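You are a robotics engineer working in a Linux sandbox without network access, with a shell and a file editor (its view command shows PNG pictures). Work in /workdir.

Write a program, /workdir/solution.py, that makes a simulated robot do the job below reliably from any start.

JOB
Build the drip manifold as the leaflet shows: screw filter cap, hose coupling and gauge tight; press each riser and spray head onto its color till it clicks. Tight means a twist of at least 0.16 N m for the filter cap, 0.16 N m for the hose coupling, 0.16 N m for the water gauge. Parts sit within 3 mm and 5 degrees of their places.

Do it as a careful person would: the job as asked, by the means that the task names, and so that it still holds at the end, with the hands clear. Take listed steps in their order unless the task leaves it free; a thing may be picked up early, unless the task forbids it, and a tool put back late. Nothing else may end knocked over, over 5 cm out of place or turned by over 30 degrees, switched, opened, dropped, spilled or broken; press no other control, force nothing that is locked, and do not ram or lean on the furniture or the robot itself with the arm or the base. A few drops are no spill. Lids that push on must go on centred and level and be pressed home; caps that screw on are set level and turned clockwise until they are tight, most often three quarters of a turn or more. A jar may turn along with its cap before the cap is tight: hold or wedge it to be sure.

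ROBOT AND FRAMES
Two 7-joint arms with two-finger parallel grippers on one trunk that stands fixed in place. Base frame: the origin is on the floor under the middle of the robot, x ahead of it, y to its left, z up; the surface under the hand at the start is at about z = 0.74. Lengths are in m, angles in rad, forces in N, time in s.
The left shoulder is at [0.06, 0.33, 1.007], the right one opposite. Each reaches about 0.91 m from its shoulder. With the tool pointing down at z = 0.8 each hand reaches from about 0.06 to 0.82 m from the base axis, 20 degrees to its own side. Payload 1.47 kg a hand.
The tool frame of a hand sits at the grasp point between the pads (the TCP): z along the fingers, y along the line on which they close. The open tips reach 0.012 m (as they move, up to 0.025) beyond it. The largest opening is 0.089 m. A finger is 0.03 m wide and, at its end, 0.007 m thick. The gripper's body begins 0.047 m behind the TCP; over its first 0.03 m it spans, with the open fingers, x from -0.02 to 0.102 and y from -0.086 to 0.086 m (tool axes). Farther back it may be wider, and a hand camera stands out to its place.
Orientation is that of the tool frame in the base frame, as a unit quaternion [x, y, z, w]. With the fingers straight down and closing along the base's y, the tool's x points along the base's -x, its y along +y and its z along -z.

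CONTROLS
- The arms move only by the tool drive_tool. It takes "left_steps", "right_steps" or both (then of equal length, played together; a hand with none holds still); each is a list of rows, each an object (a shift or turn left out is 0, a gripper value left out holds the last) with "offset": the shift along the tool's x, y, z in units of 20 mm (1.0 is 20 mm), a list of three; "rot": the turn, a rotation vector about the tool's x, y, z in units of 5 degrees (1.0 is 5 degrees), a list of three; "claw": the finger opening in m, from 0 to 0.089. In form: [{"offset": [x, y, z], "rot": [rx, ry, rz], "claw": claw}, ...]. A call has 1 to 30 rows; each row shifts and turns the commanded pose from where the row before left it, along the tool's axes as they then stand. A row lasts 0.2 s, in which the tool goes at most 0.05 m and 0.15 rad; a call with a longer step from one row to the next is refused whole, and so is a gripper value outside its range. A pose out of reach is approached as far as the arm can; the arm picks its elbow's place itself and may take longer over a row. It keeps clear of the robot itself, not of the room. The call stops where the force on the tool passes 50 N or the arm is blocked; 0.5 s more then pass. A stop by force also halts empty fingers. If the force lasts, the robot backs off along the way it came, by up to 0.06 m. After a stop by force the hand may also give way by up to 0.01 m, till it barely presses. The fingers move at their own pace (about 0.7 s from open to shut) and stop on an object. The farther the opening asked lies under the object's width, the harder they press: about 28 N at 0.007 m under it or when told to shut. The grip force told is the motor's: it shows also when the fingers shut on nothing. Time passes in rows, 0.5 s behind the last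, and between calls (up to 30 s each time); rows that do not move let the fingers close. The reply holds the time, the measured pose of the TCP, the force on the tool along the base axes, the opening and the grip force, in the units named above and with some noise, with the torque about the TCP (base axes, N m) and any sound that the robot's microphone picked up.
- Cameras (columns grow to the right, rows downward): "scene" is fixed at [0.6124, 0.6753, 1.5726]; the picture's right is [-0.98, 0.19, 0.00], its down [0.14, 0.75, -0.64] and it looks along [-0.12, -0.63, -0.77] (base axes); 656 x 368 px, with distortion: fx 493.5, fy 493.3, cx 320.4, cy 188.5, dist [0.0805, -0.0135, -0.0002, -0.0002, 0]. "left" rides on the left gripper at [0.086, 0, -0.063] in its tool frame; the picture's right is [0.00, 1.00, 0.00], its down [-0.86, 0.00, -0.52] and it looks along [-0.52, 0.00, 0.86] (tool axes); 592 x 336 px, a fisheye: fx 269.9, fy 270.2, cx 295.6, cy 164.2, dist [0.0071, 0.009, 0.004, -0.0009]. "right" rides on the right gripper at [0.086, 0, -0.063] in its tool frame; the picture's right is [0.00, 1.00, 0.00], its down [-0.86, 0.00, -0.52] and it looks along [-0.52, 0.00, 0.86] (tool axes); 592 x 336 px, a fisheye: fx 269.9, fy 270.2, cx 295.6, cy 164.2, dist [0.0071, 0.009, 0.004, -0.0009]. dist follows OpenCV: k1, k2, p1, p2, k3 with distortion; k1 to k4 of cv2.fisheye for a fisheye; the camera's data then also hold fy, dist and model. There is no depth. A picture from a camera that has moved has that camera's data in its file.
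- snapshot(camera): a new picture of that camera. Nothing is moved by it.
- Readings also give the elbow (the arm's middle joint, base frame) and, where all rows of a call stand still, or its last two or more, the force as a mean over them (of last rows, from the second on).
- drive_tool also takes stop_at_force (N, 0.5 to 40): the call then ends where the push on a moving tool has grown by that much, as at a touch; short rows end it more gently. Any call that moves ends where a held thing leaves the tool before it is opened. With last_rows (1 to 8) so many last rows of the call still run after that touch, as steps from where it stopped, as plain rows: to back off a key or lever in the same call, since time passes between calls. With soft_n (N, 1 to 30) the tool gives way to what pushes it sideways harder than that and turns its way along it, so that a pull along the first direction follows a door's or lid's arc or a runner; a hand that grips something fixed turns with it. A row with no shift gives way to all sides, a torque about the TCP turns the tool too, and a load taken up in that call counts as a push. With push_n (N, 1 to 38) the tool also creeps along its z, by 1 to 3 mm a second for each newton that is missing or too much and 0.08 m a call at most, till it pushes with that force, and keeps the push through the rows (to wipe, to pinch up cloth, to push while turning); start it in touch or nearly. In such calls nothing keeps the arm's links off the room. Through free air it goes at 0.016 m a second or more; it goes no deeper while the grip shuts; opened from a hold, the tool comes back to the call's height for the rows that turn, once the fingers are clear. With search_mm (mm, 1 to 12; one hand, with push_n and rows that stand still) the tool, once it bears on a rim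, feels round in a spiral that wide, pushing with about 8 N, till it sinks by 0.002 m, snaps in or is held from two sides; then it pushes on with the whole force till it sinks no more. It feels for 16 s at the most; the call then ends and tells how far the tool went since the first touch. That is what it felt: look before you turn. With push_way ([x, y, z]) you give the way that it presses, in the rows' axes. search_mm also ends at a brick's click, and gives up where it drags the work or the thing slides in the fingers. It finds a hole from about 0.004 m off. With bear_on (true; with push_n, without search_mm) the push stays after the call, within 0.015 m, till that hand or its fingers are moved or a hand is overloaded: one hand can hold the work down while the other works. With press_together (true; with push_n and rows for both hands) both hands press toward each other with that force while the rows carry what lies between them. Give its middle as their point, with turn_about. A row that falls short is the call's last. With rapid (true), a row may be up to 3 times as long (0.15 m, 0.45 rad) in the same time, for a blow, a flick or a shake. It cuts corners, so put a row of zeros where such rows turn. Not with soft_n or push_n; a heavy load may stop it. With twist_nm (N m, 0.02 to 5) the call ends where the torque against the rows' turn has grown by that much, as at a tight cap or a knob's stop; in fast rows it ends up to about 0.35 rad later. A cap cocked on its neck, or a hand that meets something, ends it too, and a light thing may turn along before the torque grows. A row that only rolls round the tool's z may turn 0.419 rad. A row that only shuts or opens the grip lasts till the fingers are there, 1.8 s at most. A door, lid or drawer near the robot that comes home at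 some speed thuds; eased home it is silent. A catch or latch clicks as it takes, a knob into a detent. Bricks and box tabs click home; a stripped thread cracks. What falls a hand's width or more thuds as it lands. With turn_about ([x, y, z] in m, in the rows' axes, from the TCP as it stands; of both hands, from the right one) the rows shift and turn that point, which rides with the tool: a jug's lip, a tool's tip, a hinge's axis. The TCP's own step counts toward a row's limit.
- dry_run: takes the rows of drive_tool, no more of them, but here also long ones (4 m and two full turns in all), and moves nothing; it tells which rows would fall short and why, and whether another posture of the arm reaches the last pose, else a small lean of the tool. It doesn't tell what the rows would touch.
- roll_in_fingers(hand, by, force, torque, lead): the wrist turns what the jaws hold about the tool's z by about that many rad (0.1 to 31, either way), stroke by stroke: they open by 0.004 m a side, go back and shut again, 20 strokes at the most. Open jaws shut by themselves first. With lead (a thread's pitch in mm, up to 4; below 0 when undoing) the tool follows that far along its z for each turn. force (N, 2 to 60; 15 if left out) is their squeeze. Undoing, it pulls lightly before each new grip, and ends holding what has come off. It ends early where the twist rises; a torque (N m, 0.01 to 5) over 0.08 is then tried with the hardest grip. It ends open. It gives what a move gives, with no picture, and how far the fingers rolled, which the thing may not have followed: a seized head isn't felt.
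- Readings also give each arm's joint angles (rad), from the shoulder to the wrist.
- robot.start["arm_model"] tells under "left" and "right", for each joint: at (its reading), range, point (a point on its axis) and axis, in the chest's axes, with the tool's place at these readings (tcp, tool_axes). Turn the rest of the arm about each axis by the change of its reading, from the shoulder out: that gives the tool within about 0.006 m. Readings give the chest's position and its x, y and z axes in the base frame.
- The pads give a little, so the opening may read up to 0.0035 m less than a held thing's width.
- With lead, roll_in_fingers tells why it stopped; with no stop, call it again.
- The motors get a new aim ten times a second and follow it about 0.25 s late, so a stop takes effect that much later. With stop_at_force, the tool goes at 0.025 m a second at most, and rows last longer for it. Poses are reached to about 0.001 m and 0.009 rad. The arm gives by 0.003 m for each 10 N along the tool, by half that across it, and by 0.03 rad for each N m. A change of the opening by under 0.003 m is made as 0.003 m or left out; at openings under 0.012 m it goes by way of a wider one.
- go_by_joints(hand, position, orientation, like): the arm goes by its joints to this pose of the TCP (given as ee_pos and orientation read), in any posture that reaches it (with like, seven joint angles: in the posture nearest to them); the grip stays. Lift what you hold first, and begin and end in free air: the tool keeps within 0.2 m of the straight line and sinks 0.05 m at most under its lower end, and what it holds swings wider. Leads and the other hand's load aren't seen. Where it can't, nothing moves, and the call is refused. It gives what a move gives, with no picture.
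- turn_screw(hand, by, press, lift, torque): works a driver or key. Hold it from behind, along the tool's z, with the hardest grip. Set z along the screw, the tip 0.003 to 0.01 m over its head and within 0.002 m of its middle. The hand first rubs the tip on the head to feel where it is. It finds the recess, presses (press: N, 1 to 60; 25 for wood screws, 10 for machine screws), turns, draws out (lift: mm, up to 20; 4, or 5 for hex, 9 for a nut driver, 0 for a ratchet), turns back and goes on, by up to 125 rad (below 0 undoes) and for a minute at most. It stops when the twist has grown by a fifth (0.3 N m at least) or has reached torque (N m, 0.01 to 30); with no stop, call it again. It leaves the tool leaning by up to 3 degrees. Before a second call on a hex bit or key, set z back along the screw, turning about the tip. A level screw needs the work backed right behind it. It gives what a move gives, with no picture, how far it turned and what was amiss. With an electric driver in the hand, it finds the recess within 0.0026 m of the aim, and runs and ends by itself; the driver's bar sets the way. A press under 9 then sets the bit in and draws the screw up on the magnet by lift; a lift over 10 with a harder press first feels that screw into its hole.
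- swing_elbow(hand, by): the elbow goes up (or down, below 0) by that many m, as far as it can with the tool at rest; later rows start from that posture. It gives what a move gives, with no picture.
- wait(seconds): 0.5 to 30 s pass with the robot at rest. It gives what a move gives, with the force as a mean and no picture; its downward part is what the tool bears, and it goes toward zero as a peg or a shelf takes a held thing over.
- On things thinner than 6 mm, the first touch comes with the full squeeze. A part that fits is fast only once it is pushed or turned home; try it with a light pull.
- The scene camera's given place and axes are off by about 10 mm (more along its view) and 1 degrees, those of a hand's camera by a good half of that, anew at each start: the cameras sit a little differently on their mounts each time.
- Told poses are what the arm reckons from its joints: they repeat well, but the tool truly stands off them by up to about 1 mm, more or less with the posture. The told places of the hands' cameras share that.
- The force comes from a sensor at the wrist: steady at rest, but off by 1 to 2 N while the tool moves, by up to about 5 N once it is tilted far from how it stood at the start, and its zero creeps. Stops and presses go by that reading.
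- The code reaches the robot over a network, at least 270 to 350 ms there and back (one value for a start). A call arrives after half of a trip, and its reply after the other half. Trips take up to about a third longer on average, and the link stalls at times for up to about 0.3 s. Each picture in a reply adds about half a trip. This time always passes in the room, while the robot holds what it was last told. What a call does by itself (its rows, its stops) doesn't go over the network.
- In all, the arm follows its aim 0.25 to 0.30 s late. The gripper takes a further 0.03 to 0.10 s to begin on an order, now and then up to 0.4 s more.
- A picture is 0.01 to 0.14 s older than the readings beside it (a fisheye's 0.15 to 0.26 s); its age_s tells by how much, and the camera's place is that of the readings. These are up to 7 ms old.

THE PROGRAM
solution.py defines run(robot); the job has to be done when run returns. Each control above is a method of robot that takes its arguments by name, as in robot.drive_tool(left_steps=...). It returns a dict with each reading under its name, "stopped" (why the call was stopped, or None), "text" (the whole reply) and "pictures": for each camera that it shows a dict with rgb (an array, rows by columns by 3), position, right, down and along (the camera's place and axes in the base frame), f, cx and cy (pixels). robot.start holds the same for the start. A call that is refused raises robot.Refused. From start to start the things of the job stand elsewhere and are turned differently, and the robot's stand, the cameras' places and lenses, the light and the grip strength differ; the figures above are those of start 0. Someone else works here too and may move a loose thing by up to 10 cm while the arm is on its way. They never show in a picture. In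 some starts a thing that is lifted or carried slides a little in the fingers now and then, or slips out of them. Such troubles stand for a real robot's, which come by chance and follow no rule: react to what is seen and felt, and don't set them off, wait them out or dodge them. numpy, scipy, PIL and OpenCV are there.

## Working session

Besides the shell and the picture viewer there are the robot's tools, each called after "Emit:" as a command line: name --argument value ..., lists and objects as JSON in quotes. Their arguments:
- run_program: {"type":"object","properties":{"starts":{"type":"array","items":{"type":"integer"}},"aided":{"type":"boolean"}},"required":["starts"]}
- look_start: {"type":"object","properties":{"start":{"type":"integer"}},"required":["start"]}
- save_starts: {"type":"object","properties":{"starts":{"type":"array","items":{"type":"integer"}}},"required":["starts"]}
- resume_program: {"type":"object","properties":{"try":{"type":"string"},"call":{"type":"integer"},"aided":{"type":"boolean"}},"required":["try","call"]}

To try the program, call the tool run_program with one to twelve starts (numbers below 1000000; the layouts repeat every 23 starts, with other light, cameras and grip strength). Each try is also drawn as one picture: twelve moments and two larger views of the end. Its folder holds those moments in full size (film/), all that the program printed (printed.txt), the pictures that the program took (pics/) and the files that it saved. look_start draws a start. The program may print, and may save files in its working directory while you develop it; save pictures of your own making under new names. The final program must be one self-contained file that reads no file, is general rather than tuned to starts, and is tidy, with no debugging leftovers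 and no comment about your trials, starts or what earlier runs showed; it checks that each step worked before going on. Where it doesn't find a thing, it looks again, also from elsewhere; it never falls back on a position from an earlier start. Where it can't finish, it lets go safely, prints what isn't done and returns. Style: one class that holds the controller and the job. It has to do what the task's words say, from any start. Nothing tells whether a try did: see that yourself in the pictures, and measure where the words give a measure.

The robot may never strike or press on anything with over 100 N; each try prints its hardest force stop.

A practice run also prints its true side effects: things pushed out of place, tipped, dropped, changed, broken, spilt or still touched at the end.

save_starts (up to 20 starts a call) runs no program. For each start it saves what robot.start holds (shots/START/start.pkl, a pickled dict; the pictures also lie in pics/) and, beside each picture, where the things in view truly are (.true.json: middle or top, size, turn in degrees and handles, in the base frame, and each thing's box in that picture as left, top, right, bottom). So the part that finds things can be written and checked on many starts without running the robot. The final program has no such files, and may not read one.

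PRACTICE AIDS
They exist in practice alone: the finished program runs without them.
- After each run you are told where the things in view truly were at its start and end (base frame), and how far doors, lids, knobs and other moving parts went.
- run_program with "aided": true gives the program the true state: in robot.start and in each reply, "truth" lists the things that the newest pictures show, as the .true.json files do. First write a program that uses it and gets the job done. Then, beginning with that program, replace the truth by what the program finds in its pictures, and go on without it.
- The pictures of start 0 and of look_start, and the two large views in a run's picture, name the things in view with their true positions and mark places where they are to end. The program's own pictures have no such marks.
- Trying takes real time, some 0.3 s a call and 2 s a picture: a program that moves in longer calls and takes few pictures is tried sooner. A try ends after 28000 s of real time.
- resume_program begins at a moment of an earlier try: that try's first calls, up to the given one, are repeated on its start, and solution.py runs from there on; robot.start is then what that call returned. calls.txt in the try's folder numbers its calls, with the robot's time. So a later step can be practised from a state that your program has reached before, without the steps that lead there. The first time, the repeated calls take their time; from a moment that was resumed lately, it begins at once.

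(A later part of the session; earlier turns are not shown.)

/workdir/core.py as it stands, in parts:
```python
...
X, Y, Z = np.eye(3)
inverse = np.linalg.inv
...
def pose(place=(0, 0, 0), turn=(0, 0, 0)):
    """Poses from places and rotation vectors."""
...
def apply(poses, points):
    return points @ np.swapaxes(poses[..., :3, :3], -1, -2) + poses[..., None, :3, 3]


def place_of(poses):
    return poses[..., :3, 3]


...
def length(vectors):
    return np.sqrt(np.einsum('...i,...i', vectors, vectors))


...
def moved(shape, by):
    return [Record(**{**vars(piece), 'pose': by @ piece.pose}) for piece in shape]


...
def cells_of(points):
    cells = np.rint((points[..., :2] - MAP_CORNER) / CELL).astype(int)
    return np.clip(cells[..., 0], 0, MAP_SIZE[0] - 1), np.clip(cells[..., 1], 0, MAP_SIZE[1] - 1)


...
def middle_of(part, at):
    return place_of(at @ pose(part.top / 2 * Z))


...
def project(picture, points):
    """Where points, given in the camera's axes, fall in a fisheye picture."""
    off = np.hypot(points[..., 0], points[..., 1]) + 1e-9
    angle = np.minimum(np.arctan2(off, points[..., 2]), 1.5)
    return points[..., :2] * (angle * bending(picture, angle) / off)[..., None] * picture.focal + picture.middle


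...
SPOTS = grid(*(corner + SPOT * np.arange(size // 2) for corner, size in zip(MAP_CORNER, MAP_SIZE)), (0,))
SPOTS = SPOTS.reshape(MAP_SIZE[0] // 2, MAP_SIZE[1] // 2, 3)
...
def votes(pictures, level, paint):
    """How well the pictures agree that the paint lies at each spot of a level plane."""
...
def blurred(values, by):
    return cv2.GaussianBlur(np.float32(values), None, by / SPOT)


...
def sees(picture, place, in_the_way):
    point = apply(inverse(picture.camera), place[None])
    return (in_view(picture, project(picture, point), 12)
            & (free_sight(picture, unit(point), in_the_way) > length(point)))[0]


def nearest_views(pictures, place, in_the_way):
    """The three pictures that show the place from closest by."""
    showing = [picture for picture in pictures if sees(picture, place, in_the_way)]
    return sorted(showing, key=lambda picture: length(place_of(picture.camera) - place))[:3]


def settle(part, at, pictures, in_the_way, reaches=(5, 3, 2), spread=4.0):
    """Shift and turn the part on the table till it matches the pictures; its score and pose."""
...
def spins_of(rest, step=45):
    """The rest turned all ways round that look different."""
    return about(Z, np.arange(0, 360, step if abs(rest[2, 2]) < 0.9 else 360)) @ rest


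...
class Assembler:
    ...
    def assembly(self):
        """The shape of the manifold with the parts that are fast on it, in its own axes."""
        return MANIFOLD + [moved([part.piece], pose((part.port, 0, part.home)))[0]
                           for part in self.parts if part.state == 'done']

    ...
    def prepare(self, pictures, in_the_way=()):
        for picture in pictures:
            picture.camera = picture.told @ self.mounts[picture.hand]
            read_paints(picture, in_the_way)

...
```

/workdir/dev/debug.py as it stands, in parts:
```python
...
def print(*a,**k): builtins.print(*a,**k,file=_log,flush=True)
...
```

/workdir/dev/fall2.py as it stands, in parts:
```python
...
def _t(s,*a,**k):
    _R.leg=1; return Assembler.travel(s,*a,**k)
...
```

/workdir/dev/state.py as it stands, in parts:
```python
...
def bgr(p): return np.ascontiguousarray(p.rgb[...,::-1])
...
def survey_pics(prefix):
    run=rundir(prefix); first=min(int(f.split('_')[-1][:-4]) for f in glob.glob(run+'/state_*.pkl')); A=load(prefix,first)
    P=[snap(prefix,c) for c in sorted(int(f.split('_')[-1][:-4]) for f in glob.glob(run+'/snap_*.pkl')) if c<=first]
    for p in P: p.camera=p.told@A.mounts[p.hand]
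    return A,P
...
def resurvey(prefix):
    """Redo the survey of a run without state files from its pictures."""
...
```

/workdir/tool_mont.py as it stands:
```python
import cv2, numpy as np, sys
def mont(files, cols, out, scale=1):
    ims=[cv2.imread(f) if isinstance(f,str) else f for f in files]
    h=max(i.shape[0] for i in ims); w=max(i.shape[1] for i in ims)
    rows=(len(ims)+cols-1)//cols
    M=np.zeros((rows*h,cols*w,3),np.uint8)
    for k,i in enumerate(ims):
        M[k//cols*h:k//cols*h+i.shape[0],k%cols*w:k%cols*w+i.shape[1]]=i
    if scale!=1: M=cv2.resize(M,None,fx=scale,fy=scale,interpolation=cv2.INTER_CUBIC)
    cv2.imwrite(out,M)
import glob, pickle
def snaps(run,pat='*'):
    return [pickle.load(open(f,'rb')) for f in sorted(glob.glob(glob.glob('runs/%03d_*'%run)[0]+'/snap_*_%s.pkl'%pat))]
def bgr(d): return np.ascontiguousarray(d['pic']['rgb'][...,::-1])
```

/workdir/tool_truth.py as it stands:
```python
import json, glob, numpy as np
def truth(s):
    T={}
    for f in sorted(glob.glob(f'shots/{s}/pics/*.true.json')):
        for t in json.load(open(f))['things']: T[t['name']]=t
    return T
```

View /workdir/v/a.png

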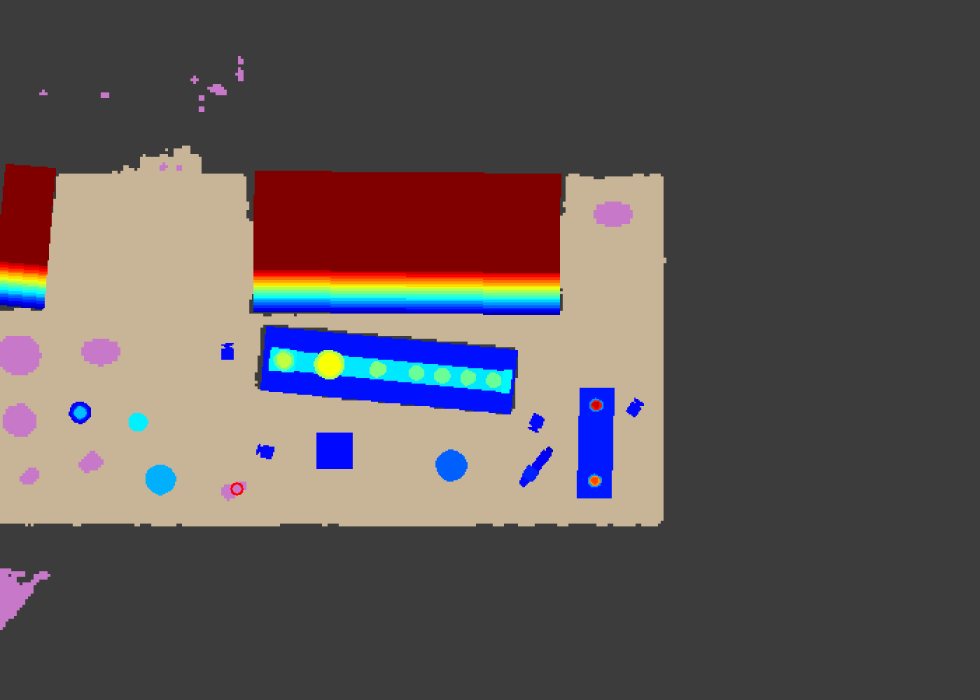

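```bash
cd /workdir; ls -d runs/*_start15 runs/*_start38 runs/*_start61 runs/*_start268 2>/dev/null; grep -hE "search (hose|yellow riser)|calibrate" runs/0[0-5]*_start15/log.txt 2>/dev/null | head -8 | cut -c1-200; cat src/c_vision.py
```

```text
runs/027_start15
runs/030_start38
runs/031_start38
runs/039_start61
runs/063_start268
runs/065_start268
runs/066_start15
      calibrate 0.64 [563.33 144.3    0.01] [-1.97  0.64 12.17  0.09  0.   -0.35] [ 1.38 -2.83 -3.44  0.38 -0.16 -0.3 ]
      calibrate 0.70 [569.8  143.94  -0.02] [-0.73  1.69  3.17 -0.52 -0.03  0.01] [ 1.82  4.94  1.64 -0.08 -0.4  -0.07]
      calibrate 0.72 [569.84 144.01  -0.03] [ 0.79  0.15  0.14  0.04 -0.2   0.02] [ 0.08  0.63  0.12  0.17 -0.02 -0.01]
      search hose coupling 0.74 (array([401.05, 358.48,  13.1 ]), array([ 0.38, -0.89, -0.24]))
      search yellow riser 0.62 (array([ 574.36, -153.98,   47.5 ]), array([0., 0., 1.]))

# ---------------------------------------------------------------- pictures and colours

WOOD = np.array([1.2, 1.0, 0.76])
# Mean and spread of warmth, of greenness and of lightness; how greenness goes with warmth.
PAINTS = {
    'unknown': (0, 60, 0, 40, 0.5, 3, 0),
    'wood': (14, 1.8, 0.6, 0.7, 1.05, 0.28, -0.05),
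    'pale wood': (11, 2.5, 0.8, 1, 1.42, 0.08, 0),
    'board': (21, 3, -1.5, 0.9, 0.8, 0.3, 0),
    'orange': (33, 9, -5.7, 1.3, 1.05, 0.22, -0.21),
    'red': (37, 8, -17, 2, 0.65, 0.35, -0.39),
    'brass': (32, 8, 4.2, 2.3, 0.55, 0.45, 0),
    'yellow': (32, 8, 9.2, 1.8, 1.05, 0.3, 0.11),
    'green': (-1, 4.5, 17, 5, 0.5, 0.4, -0.4),
    'blue': (-25, 9, -5.3, 1.3, 0.65, 0.38, 0.07),
    'black': (4, 8, -0.3, 1, -0.05, 0.45, 0),
    'slate': (0, 3.5, 0, 0.8, 0.3, 0.4, 0),
    'grey': (-0.5, 3, 0, 0.7, 0.8, 0.35, 0),
    'dial': (-3, 3, 0, 0.8, 1.1, 0.45, 0),
    'white': (-0.5, 2, 0.1, 0.6, 1.5, 0.17, 0),
}
# Paints that light and shadow turn into each other.
BLENDS = {'dark': ('black', 'slate'), 'gold': ('yellow', 'brass'), 'rust': ('orange', 'red'),
          'bright': ('dial', 'white'), 'steel': ('slate', 'grey', 'dial', 'white')}
PAINT_NUMBER = {name: k for k, name in enumerate([*PAINTS, *BLENDS])}
PAINT_TABLE = np.array(list(PAINTS.values()), np.float32).T


def paint_fits(colours):
    """For each evened colour, how well it passes for each paint, from 0 to 1."""
    red, green, blue = np.moveaxis(colours, -1, 0)[..., None]
    total = red + green + blue + 0.25
    warmth = 100 * (red - blue) / total - PAINT_TABLE[0]
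    greenness = 100 * (green - (red + blue) / 2) / total - PAINT_TABLE[2] - PAINT_TABLE[6] * warmth
    lightness = np.log(total + 0.05) - PAINT_TABLE[4]
    spreads = PAINT_TABLE[1:6:2]
    off = (warmth / spreads[0]) ** 2 + (greenness / spreads[1]) ** 2 + (lightness / spreads[2]) ** 2
    likely = np.exp(-6 * np.log1p(off / 9)) / spreads.prod(0)
    fits = np.minimum(3 * likely / likely.max(-1, keepdims=True), 1)
    fits[..., 0] = 0
    blends = [fits[..., [PAINT_NUMBER[name] for name in blend]].max(-1, keepdims=True) for blend in BLENDS.values()]
    return np.concatenate([fits, *blends], -1)


def picture_from(data, hand):
    """A picture with its lens, the told pose of its camera, and gains that even out the light."""
    rgb = np.ascontiguousarray(data['rgb'])
    pixels = rgb[::4, ::4].reshape(-1, 3).astype(float)
    ratios = pixels / (pixels[:, 1:2] + 1)
    wood = pixels[(np.abs(ratios - WOOD) < 0.12).all(1) & (pixels[:, 1] > 70) & (pixels[:, 0] < 252)]
    if len(wood) < 100:
        wood = 180 * WOOD[None]
    gains = WOOD / np.median(wood / wood[:, 1:2], 0) / np.percentile(wood[:, 1], 60)
    turn = Rotation.from_matrix(np.transpose([data['right'], data['down'], data['along']]))
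    told = pose(1000 * (data['position'] - TABLE), turn.as_rotvec())
    return Record(rgb=rgb, gains=gains.astype(np.float32), hand=hand, told=told, bend=[float(k) for k in data['dist']],
                  focal=np.array([data['f'], data['fy']]), middle=np.array([data['cx'], data['cy']]))


def bending(picture, angle):
    square, (a, b, c, d) = angle * angle, picture.bend
    return 1 + square * (a + square * (b + square * (c + square * d)))


def project(picture, points):
    """Where points, given in the camera's axes, fall in a fisheye picture."""
    off = np.hypot(points[..., 0], points[..., 1]) + 1e-9
    angle = np.minimum(np.arctan2(off, points[..., 2]), 1.5)
    return points[..., :2] * (angle * bending(picture, angle) / off)[..., None] * picture.focal + picture.middle


def rays_through(picture, pixels):
    """The directions, in the camera's axes, that these pixels look along."""
    flat = (pixels - picture.middle) / picture.focal
    angle = bent = length(flat)
    for _ in range(3):
        angle = bent / bending(picture, angle)
    return np.concatenate([unit(flat) * np.sin(angle)[..., None], np.cos(angle)[..., None]], -1)


def in_view(picture, pixels, border=2):
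    size = np.array(picture.rgb.shape[1::-1])
    inside = ((pixels > border) & (pixels < size - 1 - border)).all(-1)
    return inside & (length(pixels - picture.middle) < 295 - border)


def colours_at(picture, pixels):
    """The evened colours at a two-dimensional array of pixel positions."""
    return cv2.remap(picture.rgb, pixels.astype(np.float32), None, cv2.INTER_LINEAR) * picture.gains


def finger_shape(opening):
    """Boxes that cover the fingers, to tell what they hide."""
    inner, tip, shape = opening / 2, fingertip(opening), []
    for at in about(Z, (0, 180)):
        shape += [box((-16, inner + 0.7, tip - 12), (16, inner + 9, tip + 1.5), at=at),
                  box((-16, inner + 0.7, tip - 45), (16, inner + 17, tip - 8), at=at),
                  box((-17, inner - 8, -80), (17, inner + 40, tip - 38), at=at)]
    return shape


# ---------------------------------------------------------------- matching shapes with pictures

def hits_on(piece, start, ways):
    """How far rays go, in the piece's own axes, till they meet each of its faces."""
    if piece.profile is None:
        walls = (piece.bounds[:, None] - start) / ways
        near, far = walls.min(0).max(1), walls.max(0).min(1)
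        return np.where((near < far) & (near > 0), near, np.inf)[:, None]
    (low, radius), (rise, swell) = piece.profile[:-1].T, (piece.profile[1:] - piece.profile[:-1]).T
    rise = np.where(rise == 0, 0.02, rise)
    width, growth = radius + swell / rise * (start[2] - low), swell / rise * ways[:, 2:]
    a = ways[:, :1] ** 2 + ways[:, 1:2] ** 2 - growth ** 2
    b = ways[:, :2] @ start[:2, None] - width * growth
    square = b ** 2 - a * (start[:2] @ start[:2] - width ** 2)
    root = np.sqrt(np.maximum(square, 0))
    both = np.array([-b - root, -b + root]) / a
    share = (start[2] + both * ways[:, 2:] - low) / rise
    return np.where((square > 0) & (share >= 0) & (share <= 1) & (both > 0), both, np.inf).min(0)


def cast(shape, eye, ways):
    """For rays from the eye, the distance to the nearest face of the shape, and its paint."""
    nearest, paint = np.full(len(ways), np.inf), np.zeros(len(ways), int)
    middles = np.array([piece.pose[:3] @ piece.middle for piece in shape]) - eye
    room = length(middles) ** 2 - np.array([piece.size for piece in shape]) ** 2
    passing = middles @ ways.T > np.where(room > 0, np.sqrt(np.abs(room)), -np.inf)[:, None]
    for k in np.flatnonzero(passing.any(1)):
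        piece, rays = shape[k], np.flatnonzero(passing[k])
        turn = piece.pose[:3, :3]
        hits = hits_on(piece, (eye - place_of(piece.pose)) @ turn, ways[rays] @ turn + 1e-12)
        distance, faces = hits.min(1), np.array([PAINT_NUMBER[name] for name in piece.paints])[hits.argmin(1)]
        closer = distance < nearest[rays]
        nearest[rays[closer]], paint[rays[closer]] = distance[closer], faces[closer]
    return nearest, paint


def free_sight(picture, ways, in_the_way):
    """How far the camera sees along these directions of its own, past the fingers and other things."""
    return cast([*picture.fingers, *in_the_way], place_of(picture.camera), ways @ picture.camera[:3, :3].T)[0]


def edges_of(piece, eye):
    """Points and directions along every line of the piece that may show as an edge."""
    if piece.profile is None:
        corners = grid(*piece.bounds.T)
        lines = [(corners[k], corners[k + bit]) for k in range(8) for bit in (1, 2, 4) if not k & bit]
        points, ways, spacing = [], [], 12
    else:
        x, y, height = apply(inverse(piece.pose), eye[None])[0]
        facing, away = np.arctan2(y, x), np.hypot(x, y) + 1e-9
        lines, points, ways, spacing = [], [], [], 2.5
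        for level, radius in piece.profile[piece.profile[:, 1] > 0]:
            angles = np.linspace(0, 2 * np.pi, int(min(2.4 * radius + 4, 44)), endpoint=False)
            out = np.stack([np.cos(angles), np.sin(angles), 0 * angles], 1)
            points.append(radius * out + level * Z)
            ways.append(out[:, [1, 0, 2]] * (-1, 1, 0))
        for (low, radius), (high, top) in zip(piece.profile, piece.profile[1:]):
            cosine = (radius + (top - radius) / (high - low + 1e-9) * (height - low)) / away
            if high > low and abs(cosine) < 1:
                for angle in facing + np.arccos(cosine) * np.array([-1, 1]):
                    out = np.array([np.cos(angle), np.sin(angle), 0])
                    lines.append((radius * out + low * Z, top * out + high * Z))
    for begin, end in lines:
        count = int(min(length(end - begin) / spacing + 0.5, 20))
        points.append(begin + (np.arange(count)[:, None] + 0.5) / max(count, 1) * (end - begin))
        ways.append(np.repeat([end - begin], count, 0))
    return apply(piece.pose, np.vstack(points)), np.vstack(ways) @ piece.pose[:3, :3].T


def outline(shape, seen_at, picture, in_the_way=(), border=6):
    """The edges between paints that a shape shows when it stands at this pose before the camera."""
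    eye = place_of(inverse(seen_at))
    points, ways = map(np.vstack, zip(*(edges_of(piece, eye) for piece in shape)))
    pixels = project(picture, apply(seen_at, points))
    keep = in_view(picture, pixels, border)
    points, ways, pixels = points[keep], ways[keep], pixels[keep]
    aside = 0.3 * unit(np.cross(ways, points - eye))
    depths, paints = (np.reshape(answer, (2, -1)) for answer in cast(
        shape, eye, unit(np.vstack([points - aside, points + aside]) - eye)))
    distance = length(points - eye)
    keep = (paints[0] != paints[1]) & (np.abs(depths.min(0) - distance) < 4)
    keep[keep] = free_sight(picture, unit(apply(seen_at, points[keep])), in_the_way) > distance[keep]
    points, pixels, paints = points[keep], pixels[keep], paints[:, keep]
    along = unit(project(picture, apply(seen_at, points + 0.3 * unit(ways[keep]))) - pixels)
    normals = along[:, ::-1] * (1, -1)
    beside = project(picture, apply(seen_at, points + aside[keep])) - pixels
    normals *= np.sign((normals * beside).sum(1))[:, None]
    change = np.subtract(*np.eye(len(PAINT_NUMBER))[paints[::-1]]) / np.maximum((paints > 0).sum(0), 1)[:, None]
    return Record(points=points, pixels=pixels, normals=normals, change=change)


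def search_edges(picture, edges, reach):
    """How far along its normal each edge is found, and how well the colours there bear it out."""
    steps = np.arange(-2 * reach - 3, 2 * reach + 4) / 2
    colours = colours_at(picture, edges.pixels[:, None] + steps[:, None] * edges.normals[:, None])
    side = np.einsum('nms,ns->nm', paint_fits(colours), edges.change)
    support = np.maximum(side[:, 6:] - side[:, :-6], 0)
    slope = length(colours[:, 2:] - colours[:, :-2])
    best = (support * slope[:, 2:-2] * np.exp(-(steps[3:-3] / reach) ** 2)).argmax(1)
    rows = np.arange(len(best))
    before, peak, after = (slope[rows, best + k] for k in (1, 2, 3))
    fine = np.clip((after - before) / np.maximum(2 * peak - before - after, 1e-3) / 4, -0.5, 0.5)
    return steps[best + 3] + fine, support[rows, best]


def align(shape, pictures, seen_at, spread, reaches=(4, 2, 2), in_the_way=()):
    """Fit numbers, expected within the spread round zero, so that the shape matches the pictures.

    seen_at(numbers, picture) is the shape's pose before that picture's camera. Returns the numbers
    and a score from 0 to 1: the share of the shape's edges that the pictures show in place.
    """
    spread = np.asarray(spread, float)
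    numbers, score = np.zeros(len(spread)), 0.0
    for reach in reaches:
        effects, misses, weights = [], [], []
        for picture in pictures:
            poses = seen_at(numbers + np.vstack([0 * spread, 0.01 * np.diag(spread)]), picture)
            edges = outline(shape, poses[0], picture, in_the_way, reach + 2)
            if len(edges.points) >= 8:
                shifts = project(picture, apply(poses[1:], edges.points)) - edges.pixels
                effects.append(100 * (shifts * edges.normals).sum(2).T)
                miss, weight = search_edges(picture, edges, reach)
                misses.append(miss)
                weights.append(weight)
        if not effects:
            return numbers, 0.0
        effect, miss, weight = map(np.concatenate, (effects, misses, weights))
        left = miss
        for scale in np.geomspace(reach, max(reach / 5, 0.5), 5):
            trust = effect.T * weight / (1 + (left / scale) ** 2)
            step = np.linalg.solve(trust @ effect + np.eye(len(spread)), trust @ miss - numbers / spread)
            left = miss - effect @ step
        numbers = numbers + step * spread
        score = (weight * np.exp(-(left / 1.5) ** 2)).sum() / (len(weight) + 5)
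    return numbers, score


def patch(piece, at, picture, in_the_way):
    """For pixels round the piece: their colours, the paints due there, which hit it and which are hidden."""
    seen_at = inverse(picture.camera) @ at
    corners = project(picture, apply(seen_at, convex_bits(piece).reshape(-1, 3)))
    low, high = corners.min(0), corners.max(0)
    border, step = 0.25 * (high - low).min(), max(1, np.sqrt(np.prod(high - low) / 700))
    pixels = grid(*(np.arange(a - border, b + border, step) for a, b in zip(low, high)))
    pixels = np.vstack([pixels[in_view(picture, pixels)], picture.middle])
    ways = rays_through(picture, pixels)
    distance, paints = cast(moved([piece], seen_at), np.zeros(3), ways)
    hidden = free_sight(picture, ways, in_the_way) < distance
    return colours_at(picture, pixels[None])[0], paints, np.isfinite(distance), hidden


def likeness(piece, paint, at, pictures, in_the_way=()):
    """From 0 to 1, how well the piece at this pose covers the patch of its paint in the pictures."""
    shared, either = 0.0, 5.0
    for picture in pictures:
        colours, paints, hit, hidden = patch(piece, at, picture, in_the_way)
        fits = paint_fits(colours)
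        shared += fits[np.arange(len(paints)), paints][~hidden].sum()
        either += (np.where(hit, paints > 0, fits[:, PAINT_NUMBER[paint]])[~hidden].sum()
                   + 0.25 * (paints[hidden] > 0).sum())
    return shared / either


def shade_match(piece, at, pictures, in_the_way=()):
    """From -1 to 1, how well the dark places in the pictures go with the piece's dark faces."""
    pairs = [np.zeros((2, 1))]
    for picture in pictures:
        colours, paints, hit, hidden = patch(piece, at, picture, in_the_way)
        pair = np.array([paints != PAINT_NUMBER['dark'], np.log(colours.sum(1) + 0.1)])[:, hit & ~hidden]
        if pair.size:
            pairs.append(pair - pair.mean(1, keepdims=True))
    due, seen = np.hstack(pairs)
    return due @ seen / np.sqrt((due @ due + 1) * (seen @ seen + 1e-3))
```

```bash
cd /workdir; cat src/b2_parts.py | sed -n 1,186p; cat > v/t3.py <<'E'
exec(open('dev/state.py').read())
A,P=survey_pics('066_start15')
A.prepare(P,moved(A.assembly(),A.manifold)+A.fixtures[:4])
ims=[]
for name,place in (('hose coupling',(401,359,13)),('yellow riser',(790,-185,8))):
    part=A.P[name]; place=np.array(place,float)
    near=nearest_views(P,place,A.fixtures[:4])
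    for rest,(paint,mark,radius) in zip(part.rests,part.marks):
        across,_,level=apply(rest,mark*Z[None])[0]
        shown=votes(P,level,paint)
        peaks=(blurred(shown,0.5*radius)-0.8*blurred(shown,1.5*radius))
        i,j=(k//2 for k in cells_of(place))
        print(name,paint,round(level),'peak here %.2f'%peaks[i-8:i+9,j-8:j+9].max(),'max on table %.2f'%(peaks*A.table).max())
    for p in near:
        c=project(p,apply(inverse(p.camera),place[None]))[0].astype(int)
        print(p.file,c,length(place_of(p.camera)-place).round(),p.gains*175)
        im=cv2.getRectSubPix(bgr(p),(80,80),tuple(map(float,c))); ims.append(cv2.resize(im,None,fx=3,fy=3,interpolation=cv2.INTER_CUBIC))
cv2.imwrite('v/a.png',np.hstack(ims))
E
./py v/t3.py
```

```text
# ---------------------------------------------------------------- the kit

COLOURS = ('red', 'yellow', 'green', 'blue')
INLET, HOUSING, GAUGE_PORT = -150, -85, -15
SOCKETS = dict(zip(COLOURS, (40, 77, 114, 151)))
RISER_LENGTHS = dict(zip(COLOURS, (66, 81, 96, 111)))
RISER_FOOT = 50
MANIFOLD = [
    box((-179.6, -44.8, 0), (179.6, 44.8, 18), 'board'),
    lathe((-169, 0, 'grey'), (-169, 15.5, 'grey'), (-134.5, 15.5, 'grey'), (-134.5, 13.5, 'grey'),
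          (164.5, 13.5, 'grey'), (164.5, 15.7, 'grey'), (174.5, 15.7, 'grey'), (174.5, 0),
          at=pose(31.4 * Z) @ about(Y, 90)),
    lathe((31, 14, 'grey'), (60, 14, 'grey'), (60, 9.7, 'grey'), (72, 9.7, 'grey'), (72, 0),
          at=pose(INLET * X)),
    lathe((18, 20.9, 'black'), (69, 20.9, 'black'), (69, 16, 'black'), (79.5, 16, 'black'), (79.5, 0),
          at=pose(HOUSING * X)),
    lathe((31, 10.8, 'grey'), (64, 10.8, 'grey'), (64, 0), at=pose(GAUGE_PORT * X)),
    *(box((x - 15.6, -42, 18), (x + 15.6, -22.2, 18.3), colour) for colour, x in SOCKETS.items()),
    *(lathe((31, 10.3, 'grey'), (56.5, 10.3, colour), (61.1, 10.3, colour), (61.1, 6.3, colour),
            (59.9, 6.3, 'grey'), (RISER_FOOT, 6.3, 'grey'), (RISER_FOOT, 0), at=pose(x * X))
      for colour, x in SOCKETS.items()),
]
GAUGE_BLOCK = box((-25, -25, 0), (25, 25, 17), 'pale wood')
SCREEN = lathe((0, 0, 'rust'), (0, 11.5, 'unknown'), (1.7, 12.9, 'rust'), (6.7, 12.9, 'unknown'), (21.2, 12.9, 'rust'),
               (24.8, 12.9, 'unknown'), (39.3, 12.9, 'rust'), (44.3, 12.9, 'unknown'), (46, 11.5, 'rust'), (46, 0))
FAR_SCREEN = lathe((0, 0, 'orange'), (0, 12.9, 'orange'), (6.3, 12.9, 'unknown'), (39.3, 12.9, 'orange'),
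                   (44.3, 12.9, 'orange'), (46, 11.5, 'orange'), (46, 0))
CAP = lathe((0, 0, 'dark'), (0, 21.5, 'dark'), (25.4, 21.5, 'dark'), (28, 19.5, 'dark'), (28, 0))
COUPLING = lathe((0, 0, 'brass'), (0, 15, 'brass'), (14, 15, 'brass'), (14, 12.5, 'brass'),
                 (17, 12.5, 'brass'), (17, 8.7, 'brass'), (28.5, 8.7, 'brass'), (28.5, 7.5, 'brass'),
                 (33, 7.5, 'dark'), (35, 7.5, 'brass'), (40, 7.5, 'brass'), (40, 0))
STEM = (0, 0, 'gold'), (0, 5, 'gold'), (11, 5, 'gold'), (11, 8.4, 'gold'), (18, 8.4, 'steel'), (18, 19, 'unknown')
GAUGE = lathe(*STEM, (20, 21, 'unknown'), (36.5, 21, 'slate'), (37.9, 19.2, 'bright'), (37.9, 1.7, 'dark'), (37.9, 0))
FAR_GAUGE = lathe(*STEM, (20, 21, 'unknown'), (38, 19.8, 'white'), (38, 0))
LYING_GAUGE = lathe(*STEM[:-1], (18, 19, 'steel'), (20, 21, 'steel'), (37, 21, 'steel'), (38, 19.8, 'steel'), (38, 0))


def riser_shape(top, colour):
    return lathe((0, 0, 'unknown'), (0, 3.6, 'unknown'), (2.2, 5.6, 'dark'), (12.2, 5.6, colour),
                 (12.2, 7.9, colour), (13, 8.8, colour), (27.3, 8.8, colour), (28.1, 7.9, colour),
                 (28.1, 6.25, 'dark'), (top - 8.6, 6.25, 'dark'), (top - 8.6, 4, colour),
                 (top - 1.2, 4, colour), (top, 2.8, colour), (top, 0))


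def head_shape(colour, groove):
    return lathe((9, 0, 'dark'), (9, 4, 'dark'), (1.5, 4, colour), (0, 5.5, colour), (0, 8.3, colour),
                 (13.4, 8.3, colour), (14.7, 6.7, groove), (14.7, 2.3, 'dark'), (17.5, 2.3, groove),
                 (20.3, 8, colour), (20.8, 8, colour), (20.8, 0))


def resting(piece, tilt, floor=0.0):
    """The piece's pose when it lies at this tilt with its middle over the origin."""
    lying = about(Y, tilt) @ pose(-piece.middle[:3])
    return raised(lying, floor - apply(lying, convex_bits(piece).reshape(-1, 3))[:, 2].min())


def new_part(name, piece, paint, spot, tilts, floor=0.0, pitch=0.0, pushes=(), from_afar=None, lying=None,
             shading=None, marks=(), propped=(), **figures):
    """A part of the kit.

    It rests at one of the tilts (upright on this floor) and is found by a paint round a spot of its axis,
    unless marks give another paint, spot and radius for that tilt. After a fall it may also be propped on a
    block, at a tilt and a floor. It may look like another piece from afar, or like another piece and paint
    when lying.

    It is gripped over a span of its axis where it has a width, no lower than lowest. It goes onto a port: its
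    foot meets the rim, has gone in once below taken, is set down to its seat, and ends at home. On the way it
    gets pushes: each a force, and the height over the rim that the foot has to be under. A spray head stays
    upright only once it is wedged.
    """
    top, radius = piece.profile.max(0)
    return Record(name=name, piece=piece, paint=paint, spot=spot, top=top, radius=radius, pitch=pitch, pushes=pushes,
                  from_afar=from_afar or piece, lying=lying, shading=shading, **figures,
                  marks=[dict(marks).get(tilt, (paint, spot, radius)) for tilt in tilts],
                  rests=np.array([resting(piece, tilt, 0 if tilt else floor) for tilt in tilts]),
                  propped=[resting(piece, *way) for way in propped], state='lost', at=None, known=False)


def kit():
    """The parts, in the leaflet's order."""
    firmly, to_wedge = ((10, 2), (16, -1.5)), ((10, 5), (15, 5), (19, 5))
    parts = [
        new_part('filter screen', SCREEN, 'orange', 45, (0, 90), span=(36, 46), width=25.6, lowest=36.5,
                 port=HOUSING, rim=80, taken=63, seat=46, home=46, pushes=firmly, from_afar=FAR_SCREEN),
        new_part('filter cap', CAP, 'slate', 27, (0, 90), span=(7, 28), width=44, lowest=6,
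                 port=HOUSING, rim=80, taken=80, seat=78, home=70, pitch=2, marks={90: ('dark', 14, 21)}),
        new_part('hose coupling', COUPLING, 'brass', 12, (104, 0, 180), span=(0, 14), width=30, lowest=-7,
                 port=INLET, rim=73, taken=73, seat=71, home=62, pitch=2),
        new_part('water gauge', GAUGE, 'white', 38, (0, 51, 90, 180), span=(21, 38), width=42, lowest=4,
                 port=GAUGE_PORT, rim=64, taken=62, seat=60, home=54, pitch=1.5,
                 from_afar=FAR_GAUGE, lying=(LYING_GAUGE, 'steel'),
                 marks={51: ('steel', 28, 16), 90: ('steel', 28, 16), 180: ('gold', 10, 8)}),
    ]
    near = {colour: 'gold' if colour == 'yellow' else colour for colour in COLOURS}
    for colour, top in RISER_LENGTHS.items():
        parts.append(new_part(colour + ' riser', riser_shape(top, near[colour]), colour, 20,
                              (0, 90 + np.degrees(3.1 / (top - 36))), floor=7,
                              propped=((90, 16.4), (90 + np.degrees(np.arcsin(23.3 / (top - 29))), 0)),
                              span=(top - 36, top - 9), width=12.5, lowest=30,
                              port=SOCKETS[colour], rim=61.5, taken=56.7, seat=RISER_FOOT + 2, home=RISER_FOOT,
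                              pushes=firmly, from_afar=riser_shape(top, colour)))
    for colour, top in RISER_LENGTHS.items():
        rim = RISER_FOOT + top
        parts.append(new_part(colour + ' spray head', head_shape(near[colour], near[colour]), colour, 10,
                              (90, 0, 180), span=(0, 13), width=16.6, lowest=-30,
                              port=SOCKETS[colour], rim=rim, taken=rim - 1.5, seat=rim - 3.5, home=rim - 9,
                              pushes=to_wedge, from_afar=head_shape(colour, colour),
                              shading=head_shape(colour, 'dark')))
    return parts


def middle_of(part, at):
    return place_of(at @ pose(part.top / 2 * Z))


def end_for_end(part, at):
    return at @ pose(part.top * Z, np.pi * X)


def floor_under(part, at):
    return apply(at, convex_bits(part.piece).reshape(-1, 3))[:, 2].min()


def hold_of(part, slant, along, depth):
    """The part's pose in the tool's axes when the point that far along it lies this deep in the fingers."""
    inside = pose((fingertip(part.width) - np.asarray(depth))[..., None] * Z)
    return inside @ about(Y, 180 - slant) @ pose(-np.asarray(along)[..., None] * Z)


def pad_corners(part, holds):
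    """The corners of the pads in the part's axes."""
    return apply(inverse(holds), grid((-15, 15), (0,), fingertip(part.width) - np.array([0, 30])))


def holds_for(part, rest):
    """The best hold at each slant for the part where it rests like this, and the cost of each."""
    tip, (low, high) = fingertip(part.width), part.span
    lying, floor = abs(rest[2, 2]) < 0.9, floor_under(part, rest)
    choices = grid(np.arange(low - 10, high + 10, 1.0), np.arange(0, 16, 0.5))
    holds, costs = [], []
    for slant in np.outer((-1, 1), np.arange(40, 101, 5)).flat if lying else np.arange(-30, 31, 10):
        trial = hold_of(part, slant, *choices.T)
        line = apply(trial, np.linspace(low, high, 14)[:, None] * Z)
        inside = np.clip(np.minimum(15 - np.abs(line[..., 0]), tip - line[..., 2]) / 5, 0, 1)
        middle = (line * inside[..., None]).sum(1) / (inside.sum(1)[:, None] + 1e-9)
        cost = (4 * (1 - inside.mean(1)) + 0.05 * np.abs(middle[:, 0]) + 0.01 * np.abs(tip - middle[:, 2] - 12)
                + (0 if lying else abs(slant) / 15))
        pads = pad_corners(part, trial)
        floors = [apply(rest @ about(Z, spin), pads)[..., 2].min(1) for spin in (0, 180)]
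        cost[(pads[..., 2].min(1) < part.lowest) | (np.maximum(*floors) < floor + 1.3)] = np.inf
        cost[line[:, -1, 2] < -20] = np.inf
        if cost.min() < 2.5 or not lying:
            holds.append(trial[cost.argmin()])
            costs.append(cost.min())
    return np.array(holds), np.array(costs)


def makeshift_holds(part):
    """Widths, holds and costs of pinches that will do for moving a part: across it, or from end to end.

    A part that stands on its head is best taken askew, so that it can be laid on its side. Pads on a riser's
    shaft must keep off its collar.
    """
    across, ends = about(Y, np.arange(0, 360, 15))[:, None], about(X, (-90, 90))[:, None]
    kinds = [(part.width, across, np.linspace(*part.span, 5)[1:-1])]
    if abs(part.at[2, 2]) < 0.3 and part.top < OPEN - 7:
        kinds.append((part.top, ends, [part.top / 2]))
    if 'riser' in part.name:
        kinds.append((2 * part.radius, across, [part.spot]))
    shift, depth = grid((-13, -9, -5, 0, 5, 9, 13), (3, 5, 7, 11)).T
    for width, turns, alongs in kinds:
        inside = pose(np.outer(shift, X) + np.outer(fingertip(width) - depth, Z))
        holds = inside[:, None] @ (turns @ pose(-np.outer(alongs, Z))).reshape(-1, 4, 4)
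        askew = 20 * np.abs(holds[..., 2, 2] - 0.7) * (part.at[2, 2] < -0.9)
        holds, cost = holds.reshape(-1, 4, 4), ((np.abs(shift) / 8 + 6 / depth)[:, None] + askew).ravel()
        if 'riser' in part.name and width == part.width:
            cost[pad_corners(part, holds)[..., 2].min(1) < part.lowest] = np.inf
        yield width, holds, cost


def turning_hold(part, slant):
    """The deepest hold at this slant that stays above the port, with the axis through the pads."""
    depth, angle = 12, np.radians(slant)
    return hold_of(part, slant, max(part.span[0] - 1, 1) + depth * np.cos(angle) + 15 * abs(np.sin(angle)), depth)
hose coupling brass 15 peak here 0.60 max on table 0.62
hose coupling brass 12 peak here 0.59 max on table 0.63
hose coupling brass 28 peak here 0.56 max on table 0.56
runs/066_start15/pics/006_left.png [537  26] 317.0 [1.12 1.12 1.11]
runs/066_start15/pics/017_left.png [332 222] 349.0 [1.09 1.09 1.07]
runs/066_start15/pics/020_left.png [451 145] 360.0 [1.02 1.02 1.02]
yellow riser yellow 27 peak here 0.00 max on table 0.54
yellow riser yellow 10 peak here 0.00 max on table 0.64
runs/066_start15/pics/040_right.png [390 227] 399.0 [1.04 1.03 1.03]
```

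```bash
cd /workdir; cp v/a.png v/b.png; grep -E "snapshot.*TRUE part" runs/066_start15/log.txt | sed -n '1,400p' | awk '{print}' | grep -n "" | sed -n '/^1:/p' >/dev/null; sed -n '/== yellow riser lost call 579/,/== yellow riser held/p' runs/066_start15/log.txt | grep -E "search|TRUE part" | head -40 | cut -c1-150
```

```text
582 snapshot left TRUE man [570. 145.] -95.0 TRUE part [ 575. -153.   47.] -91.0 0
      search yellow riser 0.27 (array([532.15,  76.7 ,  47.5 ]), array([0., 0., 1.]))
      search yellow riser 0.32 (array([534.6 ,  76.63,  65.5 ]), array([0., 0., 1.]))
      search yellow riser 0.27 (array([532.15,  76.7 ,  47.5 ]), array([0., 0., 1.]))
      search yellow riser 0.32 (array([534.6 ,  76.63,  65.5 ]), array([0., 0., 1.]))
588 snapshot left TRUE man [570. 145.] -95.0 TRUE part [ 575. -153.   47.] -91.0 0
      search yellow riser 0.23 (array([531.28,  76.89,  47.5 ]), array([0., 0., 1.]))
      search yellow riser 0.26 (array([546.58,  63.42,  26.43]), array([ 0.73, -0.68, -0.07]))
      search yellow riser 0.23 (array([531.28,  76.89,  47.5 ]), array([0., 0., 1.]))
      search yellow riser 0.26 (array([546.58,  63.42,  26.43]), array([ 0.73, -0.68, -0.07]))
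596 snapshot right TRUE man [570. 145.] -95.0 TRUE part [ 575. -153.   47.] -91.0 0
      search yellow riser 0.23 (array([531.28,  76.89,  47.5 ]), array([0., 0., 1.]))
      search yellow riser 0.26 (array([546.58,  63.42,  26.43]), array([ 0.73, -0.68, -0.07]))
601 snapshot left TRUE man [570. 145.] -95.0 TRUE part [ 575. -153.   47.] -91.0 0
      search yellow riser 0.21 (array([529.12,  76.42,  47.5 ]), array([0., 0., 1.]))
      search yellow riser 0.27 (array([543.67,  88.68,  26.43]), array([ 0.72,  0.7 , -0.07]))
606 snapshot right TRUE man [570. 145.] -95.0 TRUE part [ 575. -153.   47.] -91.0 0
      search yellow riser 0.21 (array([ 554.81, -153.71,    8.43]), array([-1.  ,  0.07, -0.07]))
      search yellow riser 0.27 (array([543.67,  88.68,  26.43]), array([ 0.72,  0.7 , -0.07]))
      search yellow riser 0.21 (array([ 554.81, -153.71,    8.43]), array([-1.  ,  0.07, -0.07]))
      search yellow riser 0.27 (array([543.67,  88.68,  26.43]), array([ 0.72,  0.7 , -0.07]))
611 snapshot left TRUE man [570. 145.] -95.0 TRUE part [ 575. -153.   47.] -91.0 0
      search yellow riser 0.23 (array([511.64, 613.21,   8.43]), array([ 0.04,  1.  , -0.07]))
      search yellow riser 0.32 (array([544.09,  94.51,  26.43]), array([ 0.49,  0.87, -0.07]))
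614 snapshot left TRUE man [570. 145.] -95.0 TRUE part [ 575. -153.   47.] -91.0 0
      search yellow riser 0.22 (array([533.24,  78.75,  47.5 ]), array([0., 0., 1.]))
      search yellow riser 0.32 (array([544.09,  94.51,  26.43]), array([ 0.49,  0.87, -0.07]))
617 snapshot left TRUE man [570. 145.] -95.0 TRUE part [ 575. -153.   47.] -91.0 0
      search yellow riser 0.27 (array([372.07, 370.17,   8.43]), array([-0.95, -0.29, -0.07]))
      search yellow riser 0.32 (array([544.09,  94.51,  26.43]), array([ 0.49,  0.87, -0.07]))
620 snapshot left TRUE man [570. 145.] -95.0 TRUE part [ 575. -153.   47.] -91.0 0
      search yellow riser 0.27 (array([372.07, 370.17,   8.43]), array([-0.95, -0.29, -0.07]))
      search yellow riser 0.32 (array([544.09,  94.51,  26.43]), array([ 0.49,  0.87, -0.07]))
625 snapshot right TRUE man [570. 145.] -95.0 TRUE part [ 575. -153.   47.] -91.0 0
      search yellow riser 0.60 (array([ 574.41, -153.83,   47.5 ]), array([0., 0., 1.]))
629 snapshot right TRUE man [570. 145.] -95.0 TRUE part [ 575. -153.   47.] -91.0 0
631 snapshot right TRUE man [570. 145.] -95.0 TRUE part [ 575. -153.   47.] -91.0 0
634 snapshot right TRUE man [570. 145.] -95.0 TRUE part [ 575. -153.   48.] -91.0 0
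```

View /workdir/v/a.png

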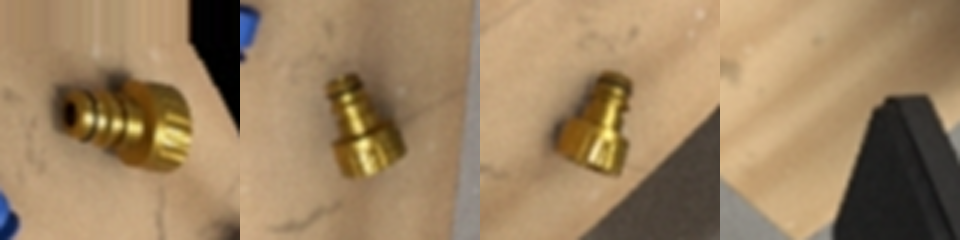

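```bash
cd /workdir; cat > v/t3.py <<'E'
exec(open('dev/state.py').read())
A,P=survey_pics('066_start15')
fx=A.fixtures[:4]; base=moved(A.assembly(),A.manifold)+fx
A.prepare(P,base)
ims=[]
for name,place in (('hose coupling',(401,359,13)),('yellow riser',(574.5,-153.8,27))):
    part=A.P[name]; place=np.array(place,float)
    rest,(paint,mark,radius)=part.rests[0],part.marks[0]
    across,_,level=apply(rest,mark*Z[None])[0]
    shown=votes(P,level,paint)
    peaks=(blurred(shown,0.5*radius)-0.8*blurred(shown,1.5*radius))*A.table
    tops = np.flatnonzero((peaks == cv2.dilate(peaks, np.ones((7, 7)))) & (peaks > 0.08))
    print(name,[(SPOTS.reshape(-1,3)[k][:2].tolist(),round(float(peaks.flat[k]),2)) for k in sorted(tops,key=lambda k:-peaks.flat[k])[:12]])
    for p in sorted([p for p in P if sees(p,place,base)],key=lambda p:length(place_of(p.camera)-place)):
        c=project(p,apply(inverse(p.camera),place[None]))[0].astype(int)
        tries=[settle(part,at,[p],base,(5,3)) for at in pose(place*(1,1,0))@spins_of(pose(-across*X)@rest)]
        print(p.file[-12:],c,length(place_of(p.camera)-place).round(),np.array([t[0] for t in tries]))
        if 'riser' in name: im=cv2.getRectSubPix(bgr(p),(80,80),tuple(map(float,c))); ims.append(cv2.resize(im,None,fx=2,fy=2,interpolation=cv2.INTER_CUBIC))
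cv2.imwrite('v/a.png',np.hstack(ims))
E
./py v/t3.py; cat v/lc0.txt v/lc1.txt | wc -l
```

```text
hose coupling [([444.0, 560.0], 0.62), ([400.0, 364.0], 0.6), ([512.0, 580.0], 0.56), ([868.0, 424.0], 0.3), ([576.0, -160.0], 0.3), ([600.0, 372.0], 0.25), ([424.0, 448.0], 0.16), ([408.0, -156.0], 0.12), ([492.0, -56.0], 0.11), ([840.0, 524.0], 0.11)]
006_left.png [537  26] 317.0 [0.31 0.27 0.47 0.49 0.46 0.39 0.42 0.6 ]
017_left.png [332 222] 349.0 [0.26 0.28 0.4  0.43 0.3  0.25 0.68 0.7 ]
020_left.png [451 145] 360.0 [0.24 0.31 0.36 0.42 0.44 0.36 0.7  0.71]
54_right.png [ 88 264] 425.0 [0.36 0.31 0.52 0.57 0.57 0.32 0.68 0.65]
58_right.png [341 305] 473.0 [0.42 0.47 0.67 0.7  0.49 0.43 0.76 0.76]
yellow riser [([400.0, 368.0], 0.54), ([572.0, -148.0], 0.45), ([592.0, 360.0], 0.39), ([516.0, 584.0], 0.37), ([516.0, 568.0], 0.35), ([448.0, 548.0], 0.26), ([852.0, 436.0], 0.1), ([568.0, -228.0], 0.09), ([612.0, -244.0], 0.09), ([416.0, -136.0], 0.09)]
40_right.png [300 102] 294.0 [0.55]
51_right.png [331  77] 305.0 [0.48]
54_right.png [505 139] 328.0 [0.73]
37_right.png [113 191] 351.0 [0.63]
024_left.png [562 145] 389.0 [0.67]
027_left.png [355 310] 446.0 [0.61]
12
```

```bash
cd /workdir; cat > v/t4.py <<'E'
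exec(open('dev/state.py').read())
_s=search;_t=settle
on=[False]
def settle(part,at,pictures,*a,**k):
    r=_t(part,at,pictures,*a,**k)
    if on[0] and len(pictures)>1: print('      settle',middle_of(part,at),at[:3,2],'->','%.2f'%r[0],middle_of(part,r[1]))
    return r
def search(part,pictures,way,allowed,floor=0):
    on[0]=part.name in('hose coupling','yellow riser') and not floor
    r=_s(part,pictures,way,allowed,floor); on[0]=False
    print(part.name,'%.2f'%r[0],r[1] is not None and middle_of(part,r[1]),[allowed[tuple(k//2 for k in cells_of(np.array(p,float)))] for p in((400,364,0),(572,-148,0))]); return r
A=resurvey('066_start15')
print([p.file[-12:] for p in A.pics])
E
./py v/t4.py | head -70; ls runs/066_start15/pics | head -40 | tr '\n' ' '
```

```text
filter screen 0.65 [496.08 501.8   23.  ] [np.True_, np.True_]
filter cap 0.91 [434.17  54.38  14.  ] [np.True_, np.True_]
      settle [431.61 567.07  13.1 ] [-0.84  0.49 -0.24] -> 0.45 [431.18 562.13  13.1 ]
      settle [450.84 551.86  13.1 ] [ 0.63 -0.73 -0.24] -> 0.39 [451.7  551.72  13.1 ]
      settle [444.45 571.47  13.1 ] [ 0.05  0.97 -0.24] -> 0.43 [445.99 571.19  13.1 ]
      settle [387.5  366.92  13.1 ] [-0.96  0.17 -0.24] -> 0.43 [388.23 366.33  13.1 ]
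      settle [397.65 375.24  13.1 ] [-0.12  0.96 -0.24] -> 0.43 [395.66 378.51  13.1 ]
      settle [387.59 369.38  13.1 ] [-0.78  0.58 -0.24] -> 0.40 [387.74 369.8   13.1 ]
      settle [513.35 591.7   13.1 ] [ 0.09  0.97 -0.24] -> 0.46 [513.09 591.98  13.1 ]
      settle [501.39 579.98  13.1 ] [-0.97  0.02 -0.24] -> 0.46 [500.74 579.14  13.1 ]
      settle [520.01 572.01  13.1 ] [ 0.69 -0.68 -0.24] -> 0.40 [520.04 571.31  13.1 ]
      settle [ 568.64 -166.74   13.1 ] [-0.83 -0.5  -0.24] -> 0.17 [ 568.67 -166.18   13.1 ]
      settle [ 582.55 -168.53   13.1 ] [ 0.73 -0.64 -0.24] -> 0.17 [ 581.84 -168.68   13.1 ]
      settle [ 578.11 -168.9    13.1 ] [-0.2  -0.95 -0.24] -> 0.20 [ 577.28 -168.81   13.1 ]
      settle [437.58 565.15  20.  ] [0. 0. 1.] -> 0.45 [438.99 564.41  20.  ]
      settle [398.39 366.82  20.  ] [0. 0. 1.] -> 0.39 [398.39 366.75  20.  ]
      settle [508.82 585.25  20.  ] [0. 0. 1.] -> 0.47 [509.6  584.45  20.  ]
      settle [ 575.27 -161.27   20.  ] [0. 0. 1.] -> 0.21 [ 574.72 -160.18   20.  ]
      settle [395.39 361.33  20.  ] [ 0.  0. -1.] -> 0.30 [398.67 361.49  20.  ]
      settle [449.89 554.96  20.  ] [ 0.  0. -1.] -> 0.27 [447.9  557.14  20.  ]
      settle [515.72 574.26  20.  ] [ 0.  0. -1.] -> 0.31 [514.77 575.82  20.  ]
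      settle [ 570.46 -157.84   20.  ] [ 0.  0. -1.] -> 0.18 [ 572.96 -161.29   20.  ]
      settle [509.6  584.45  13.1 ] [ 0.97  0.   -0.24] -> 0.35 [514.27 578.66  13.1 ]
      settle [509.6  584.45  13.1 ] [ 0.69  0.69 -0.24] -> 0.38 [513.47 584.19  13.1 ]
      settle [509.6  584.45  13.1 ] [ 0.    0.97 -0.24] -> 0.46 [512.75 591.96  13.1 ]
      settle [509.6  584.45  13.1 ] [-0.69  0.69 -0.24] -> 0.44 [502.59 586.74  13.1 ]
      settle [509.6  584.45  13.1 ] [-0.97  0.   -0.24] -> 0.48 [501.16 581.44  13.1 ]
      settle [509.6  584.45  13.1 ] [-0.69 -0.69 -0.24] -> 0.28 [509.08 579.96  13.1 ]
      settle [509.6  584.45  13.1 ] [-0.   -0.97 -0.24] -> 0.22 [509.85 585.26  13.1 ]
      settle [509.6  584.45  13.1 ] [ 0.69 -0.69 -0.24] -> 0.31 [513.92 577.85  13.1 ]
      settle [509.6  584.45  20.  ] [0. 0. 1.] -> 0.47 [509.62 584.26  20.  ]
      settle [509.6  584.45  20.  ] [ 0.  0. -1.] -> 0.30 [513.3  575.88  20.  ]
hose coupling 0.47 [509.6  584.45  20.  ] [np.True_, np.True_]
hose coupling 0.32 [526.88  66.44  31.1 ] [np.False_, np.False_]
water gauge 0.89 [413.85 469.55  18.95] [np.True_, np.True_]
red riser 0.86 [432.58 -67.03   8.73] [np.True_, np.True_]
      settle [529.    78.18  47.5 ] [0. 0. 1.] -> 0.20 [528.88  77.76  47.5 ]
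      settle [573.21 373.4    8.43] [-1.   -0.04 -0.07] -> 0.26 [573.42 371.92   8.43]
      settle [576.96 365.42   8.43] [-0.9  -0.43 -0.07] -> 0.26 [573.48 371.69   8.43]
      settle [593.51 354.99   8.43] [ 0.03 -1.   -0.07] -> 0.29 [593.23 354.53   8.43]
      settle [376.29 355.17   8.43] [-0.97 -0.23 -0.07] -> 0.14 [376.47 354.64   8.43]
      settle [382.59 367.34   8.43] [-0.93  0.37 -0.07] -> 0.16 [383.18 367.13   8.43]
yellow riser 0.29 [593.23 354.53   8.43] [np.True_, np.True_]
yellow riser 0.30 [535.43  74.52  65.5 ] [np.False_, np.False_]
green riser 0.74 [ 412.28 -150.87   55.  ] [np.True_, np.True_]
blue riser 0.76 [ 520.32 -152.97   62.5 ] [np.True_, np.True_]
red spray head 0.67 [ 516.37 -208.35    8.3 ] [np.True_, np.True_]
yellow spray head 0.65 [596.62 374.07   8.3 ] [np.True_, np.True_]
green spray head 0.72 [494.33 -67.06   8.3 ] [np.True_, np.True_]
blue spray head 0.76 [454.02 320.26   8.3 ] [np.True_, np.True_]
['000_left.png', '00_right.png', '006_left.png', '010_left.png', '013_left.png', '017_left.png', '020_left.png', '024_left.png', '027_left.png', '37_right.png', '40_right.png', '44_right.png', '47_right.png', '51_right.png', '54_right.png', '58_right.png']
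000_left.json 000_left.png 000_right.json 000_right.png 000_scene.json 000_scene.png 006_left.json 006_left.png 010_left.json 010_left.png 013_left.json 013_left.png 017_left.json 017_left.png 020_left.json 020_left.png 024_left.json 024_left.png 027_left.json 027_left.png 037_right.json 037_right.png 040_right.json 040_right.png 044_right.json 044_right.png 047_right.json 047_right.png 051_right.json 051_right.png 054_right.json 054_right.png 058_right.json 058_right.png 066_left.json 066_left.png 069_left.json 069_left.png 072_left.json 072_left.png 
```

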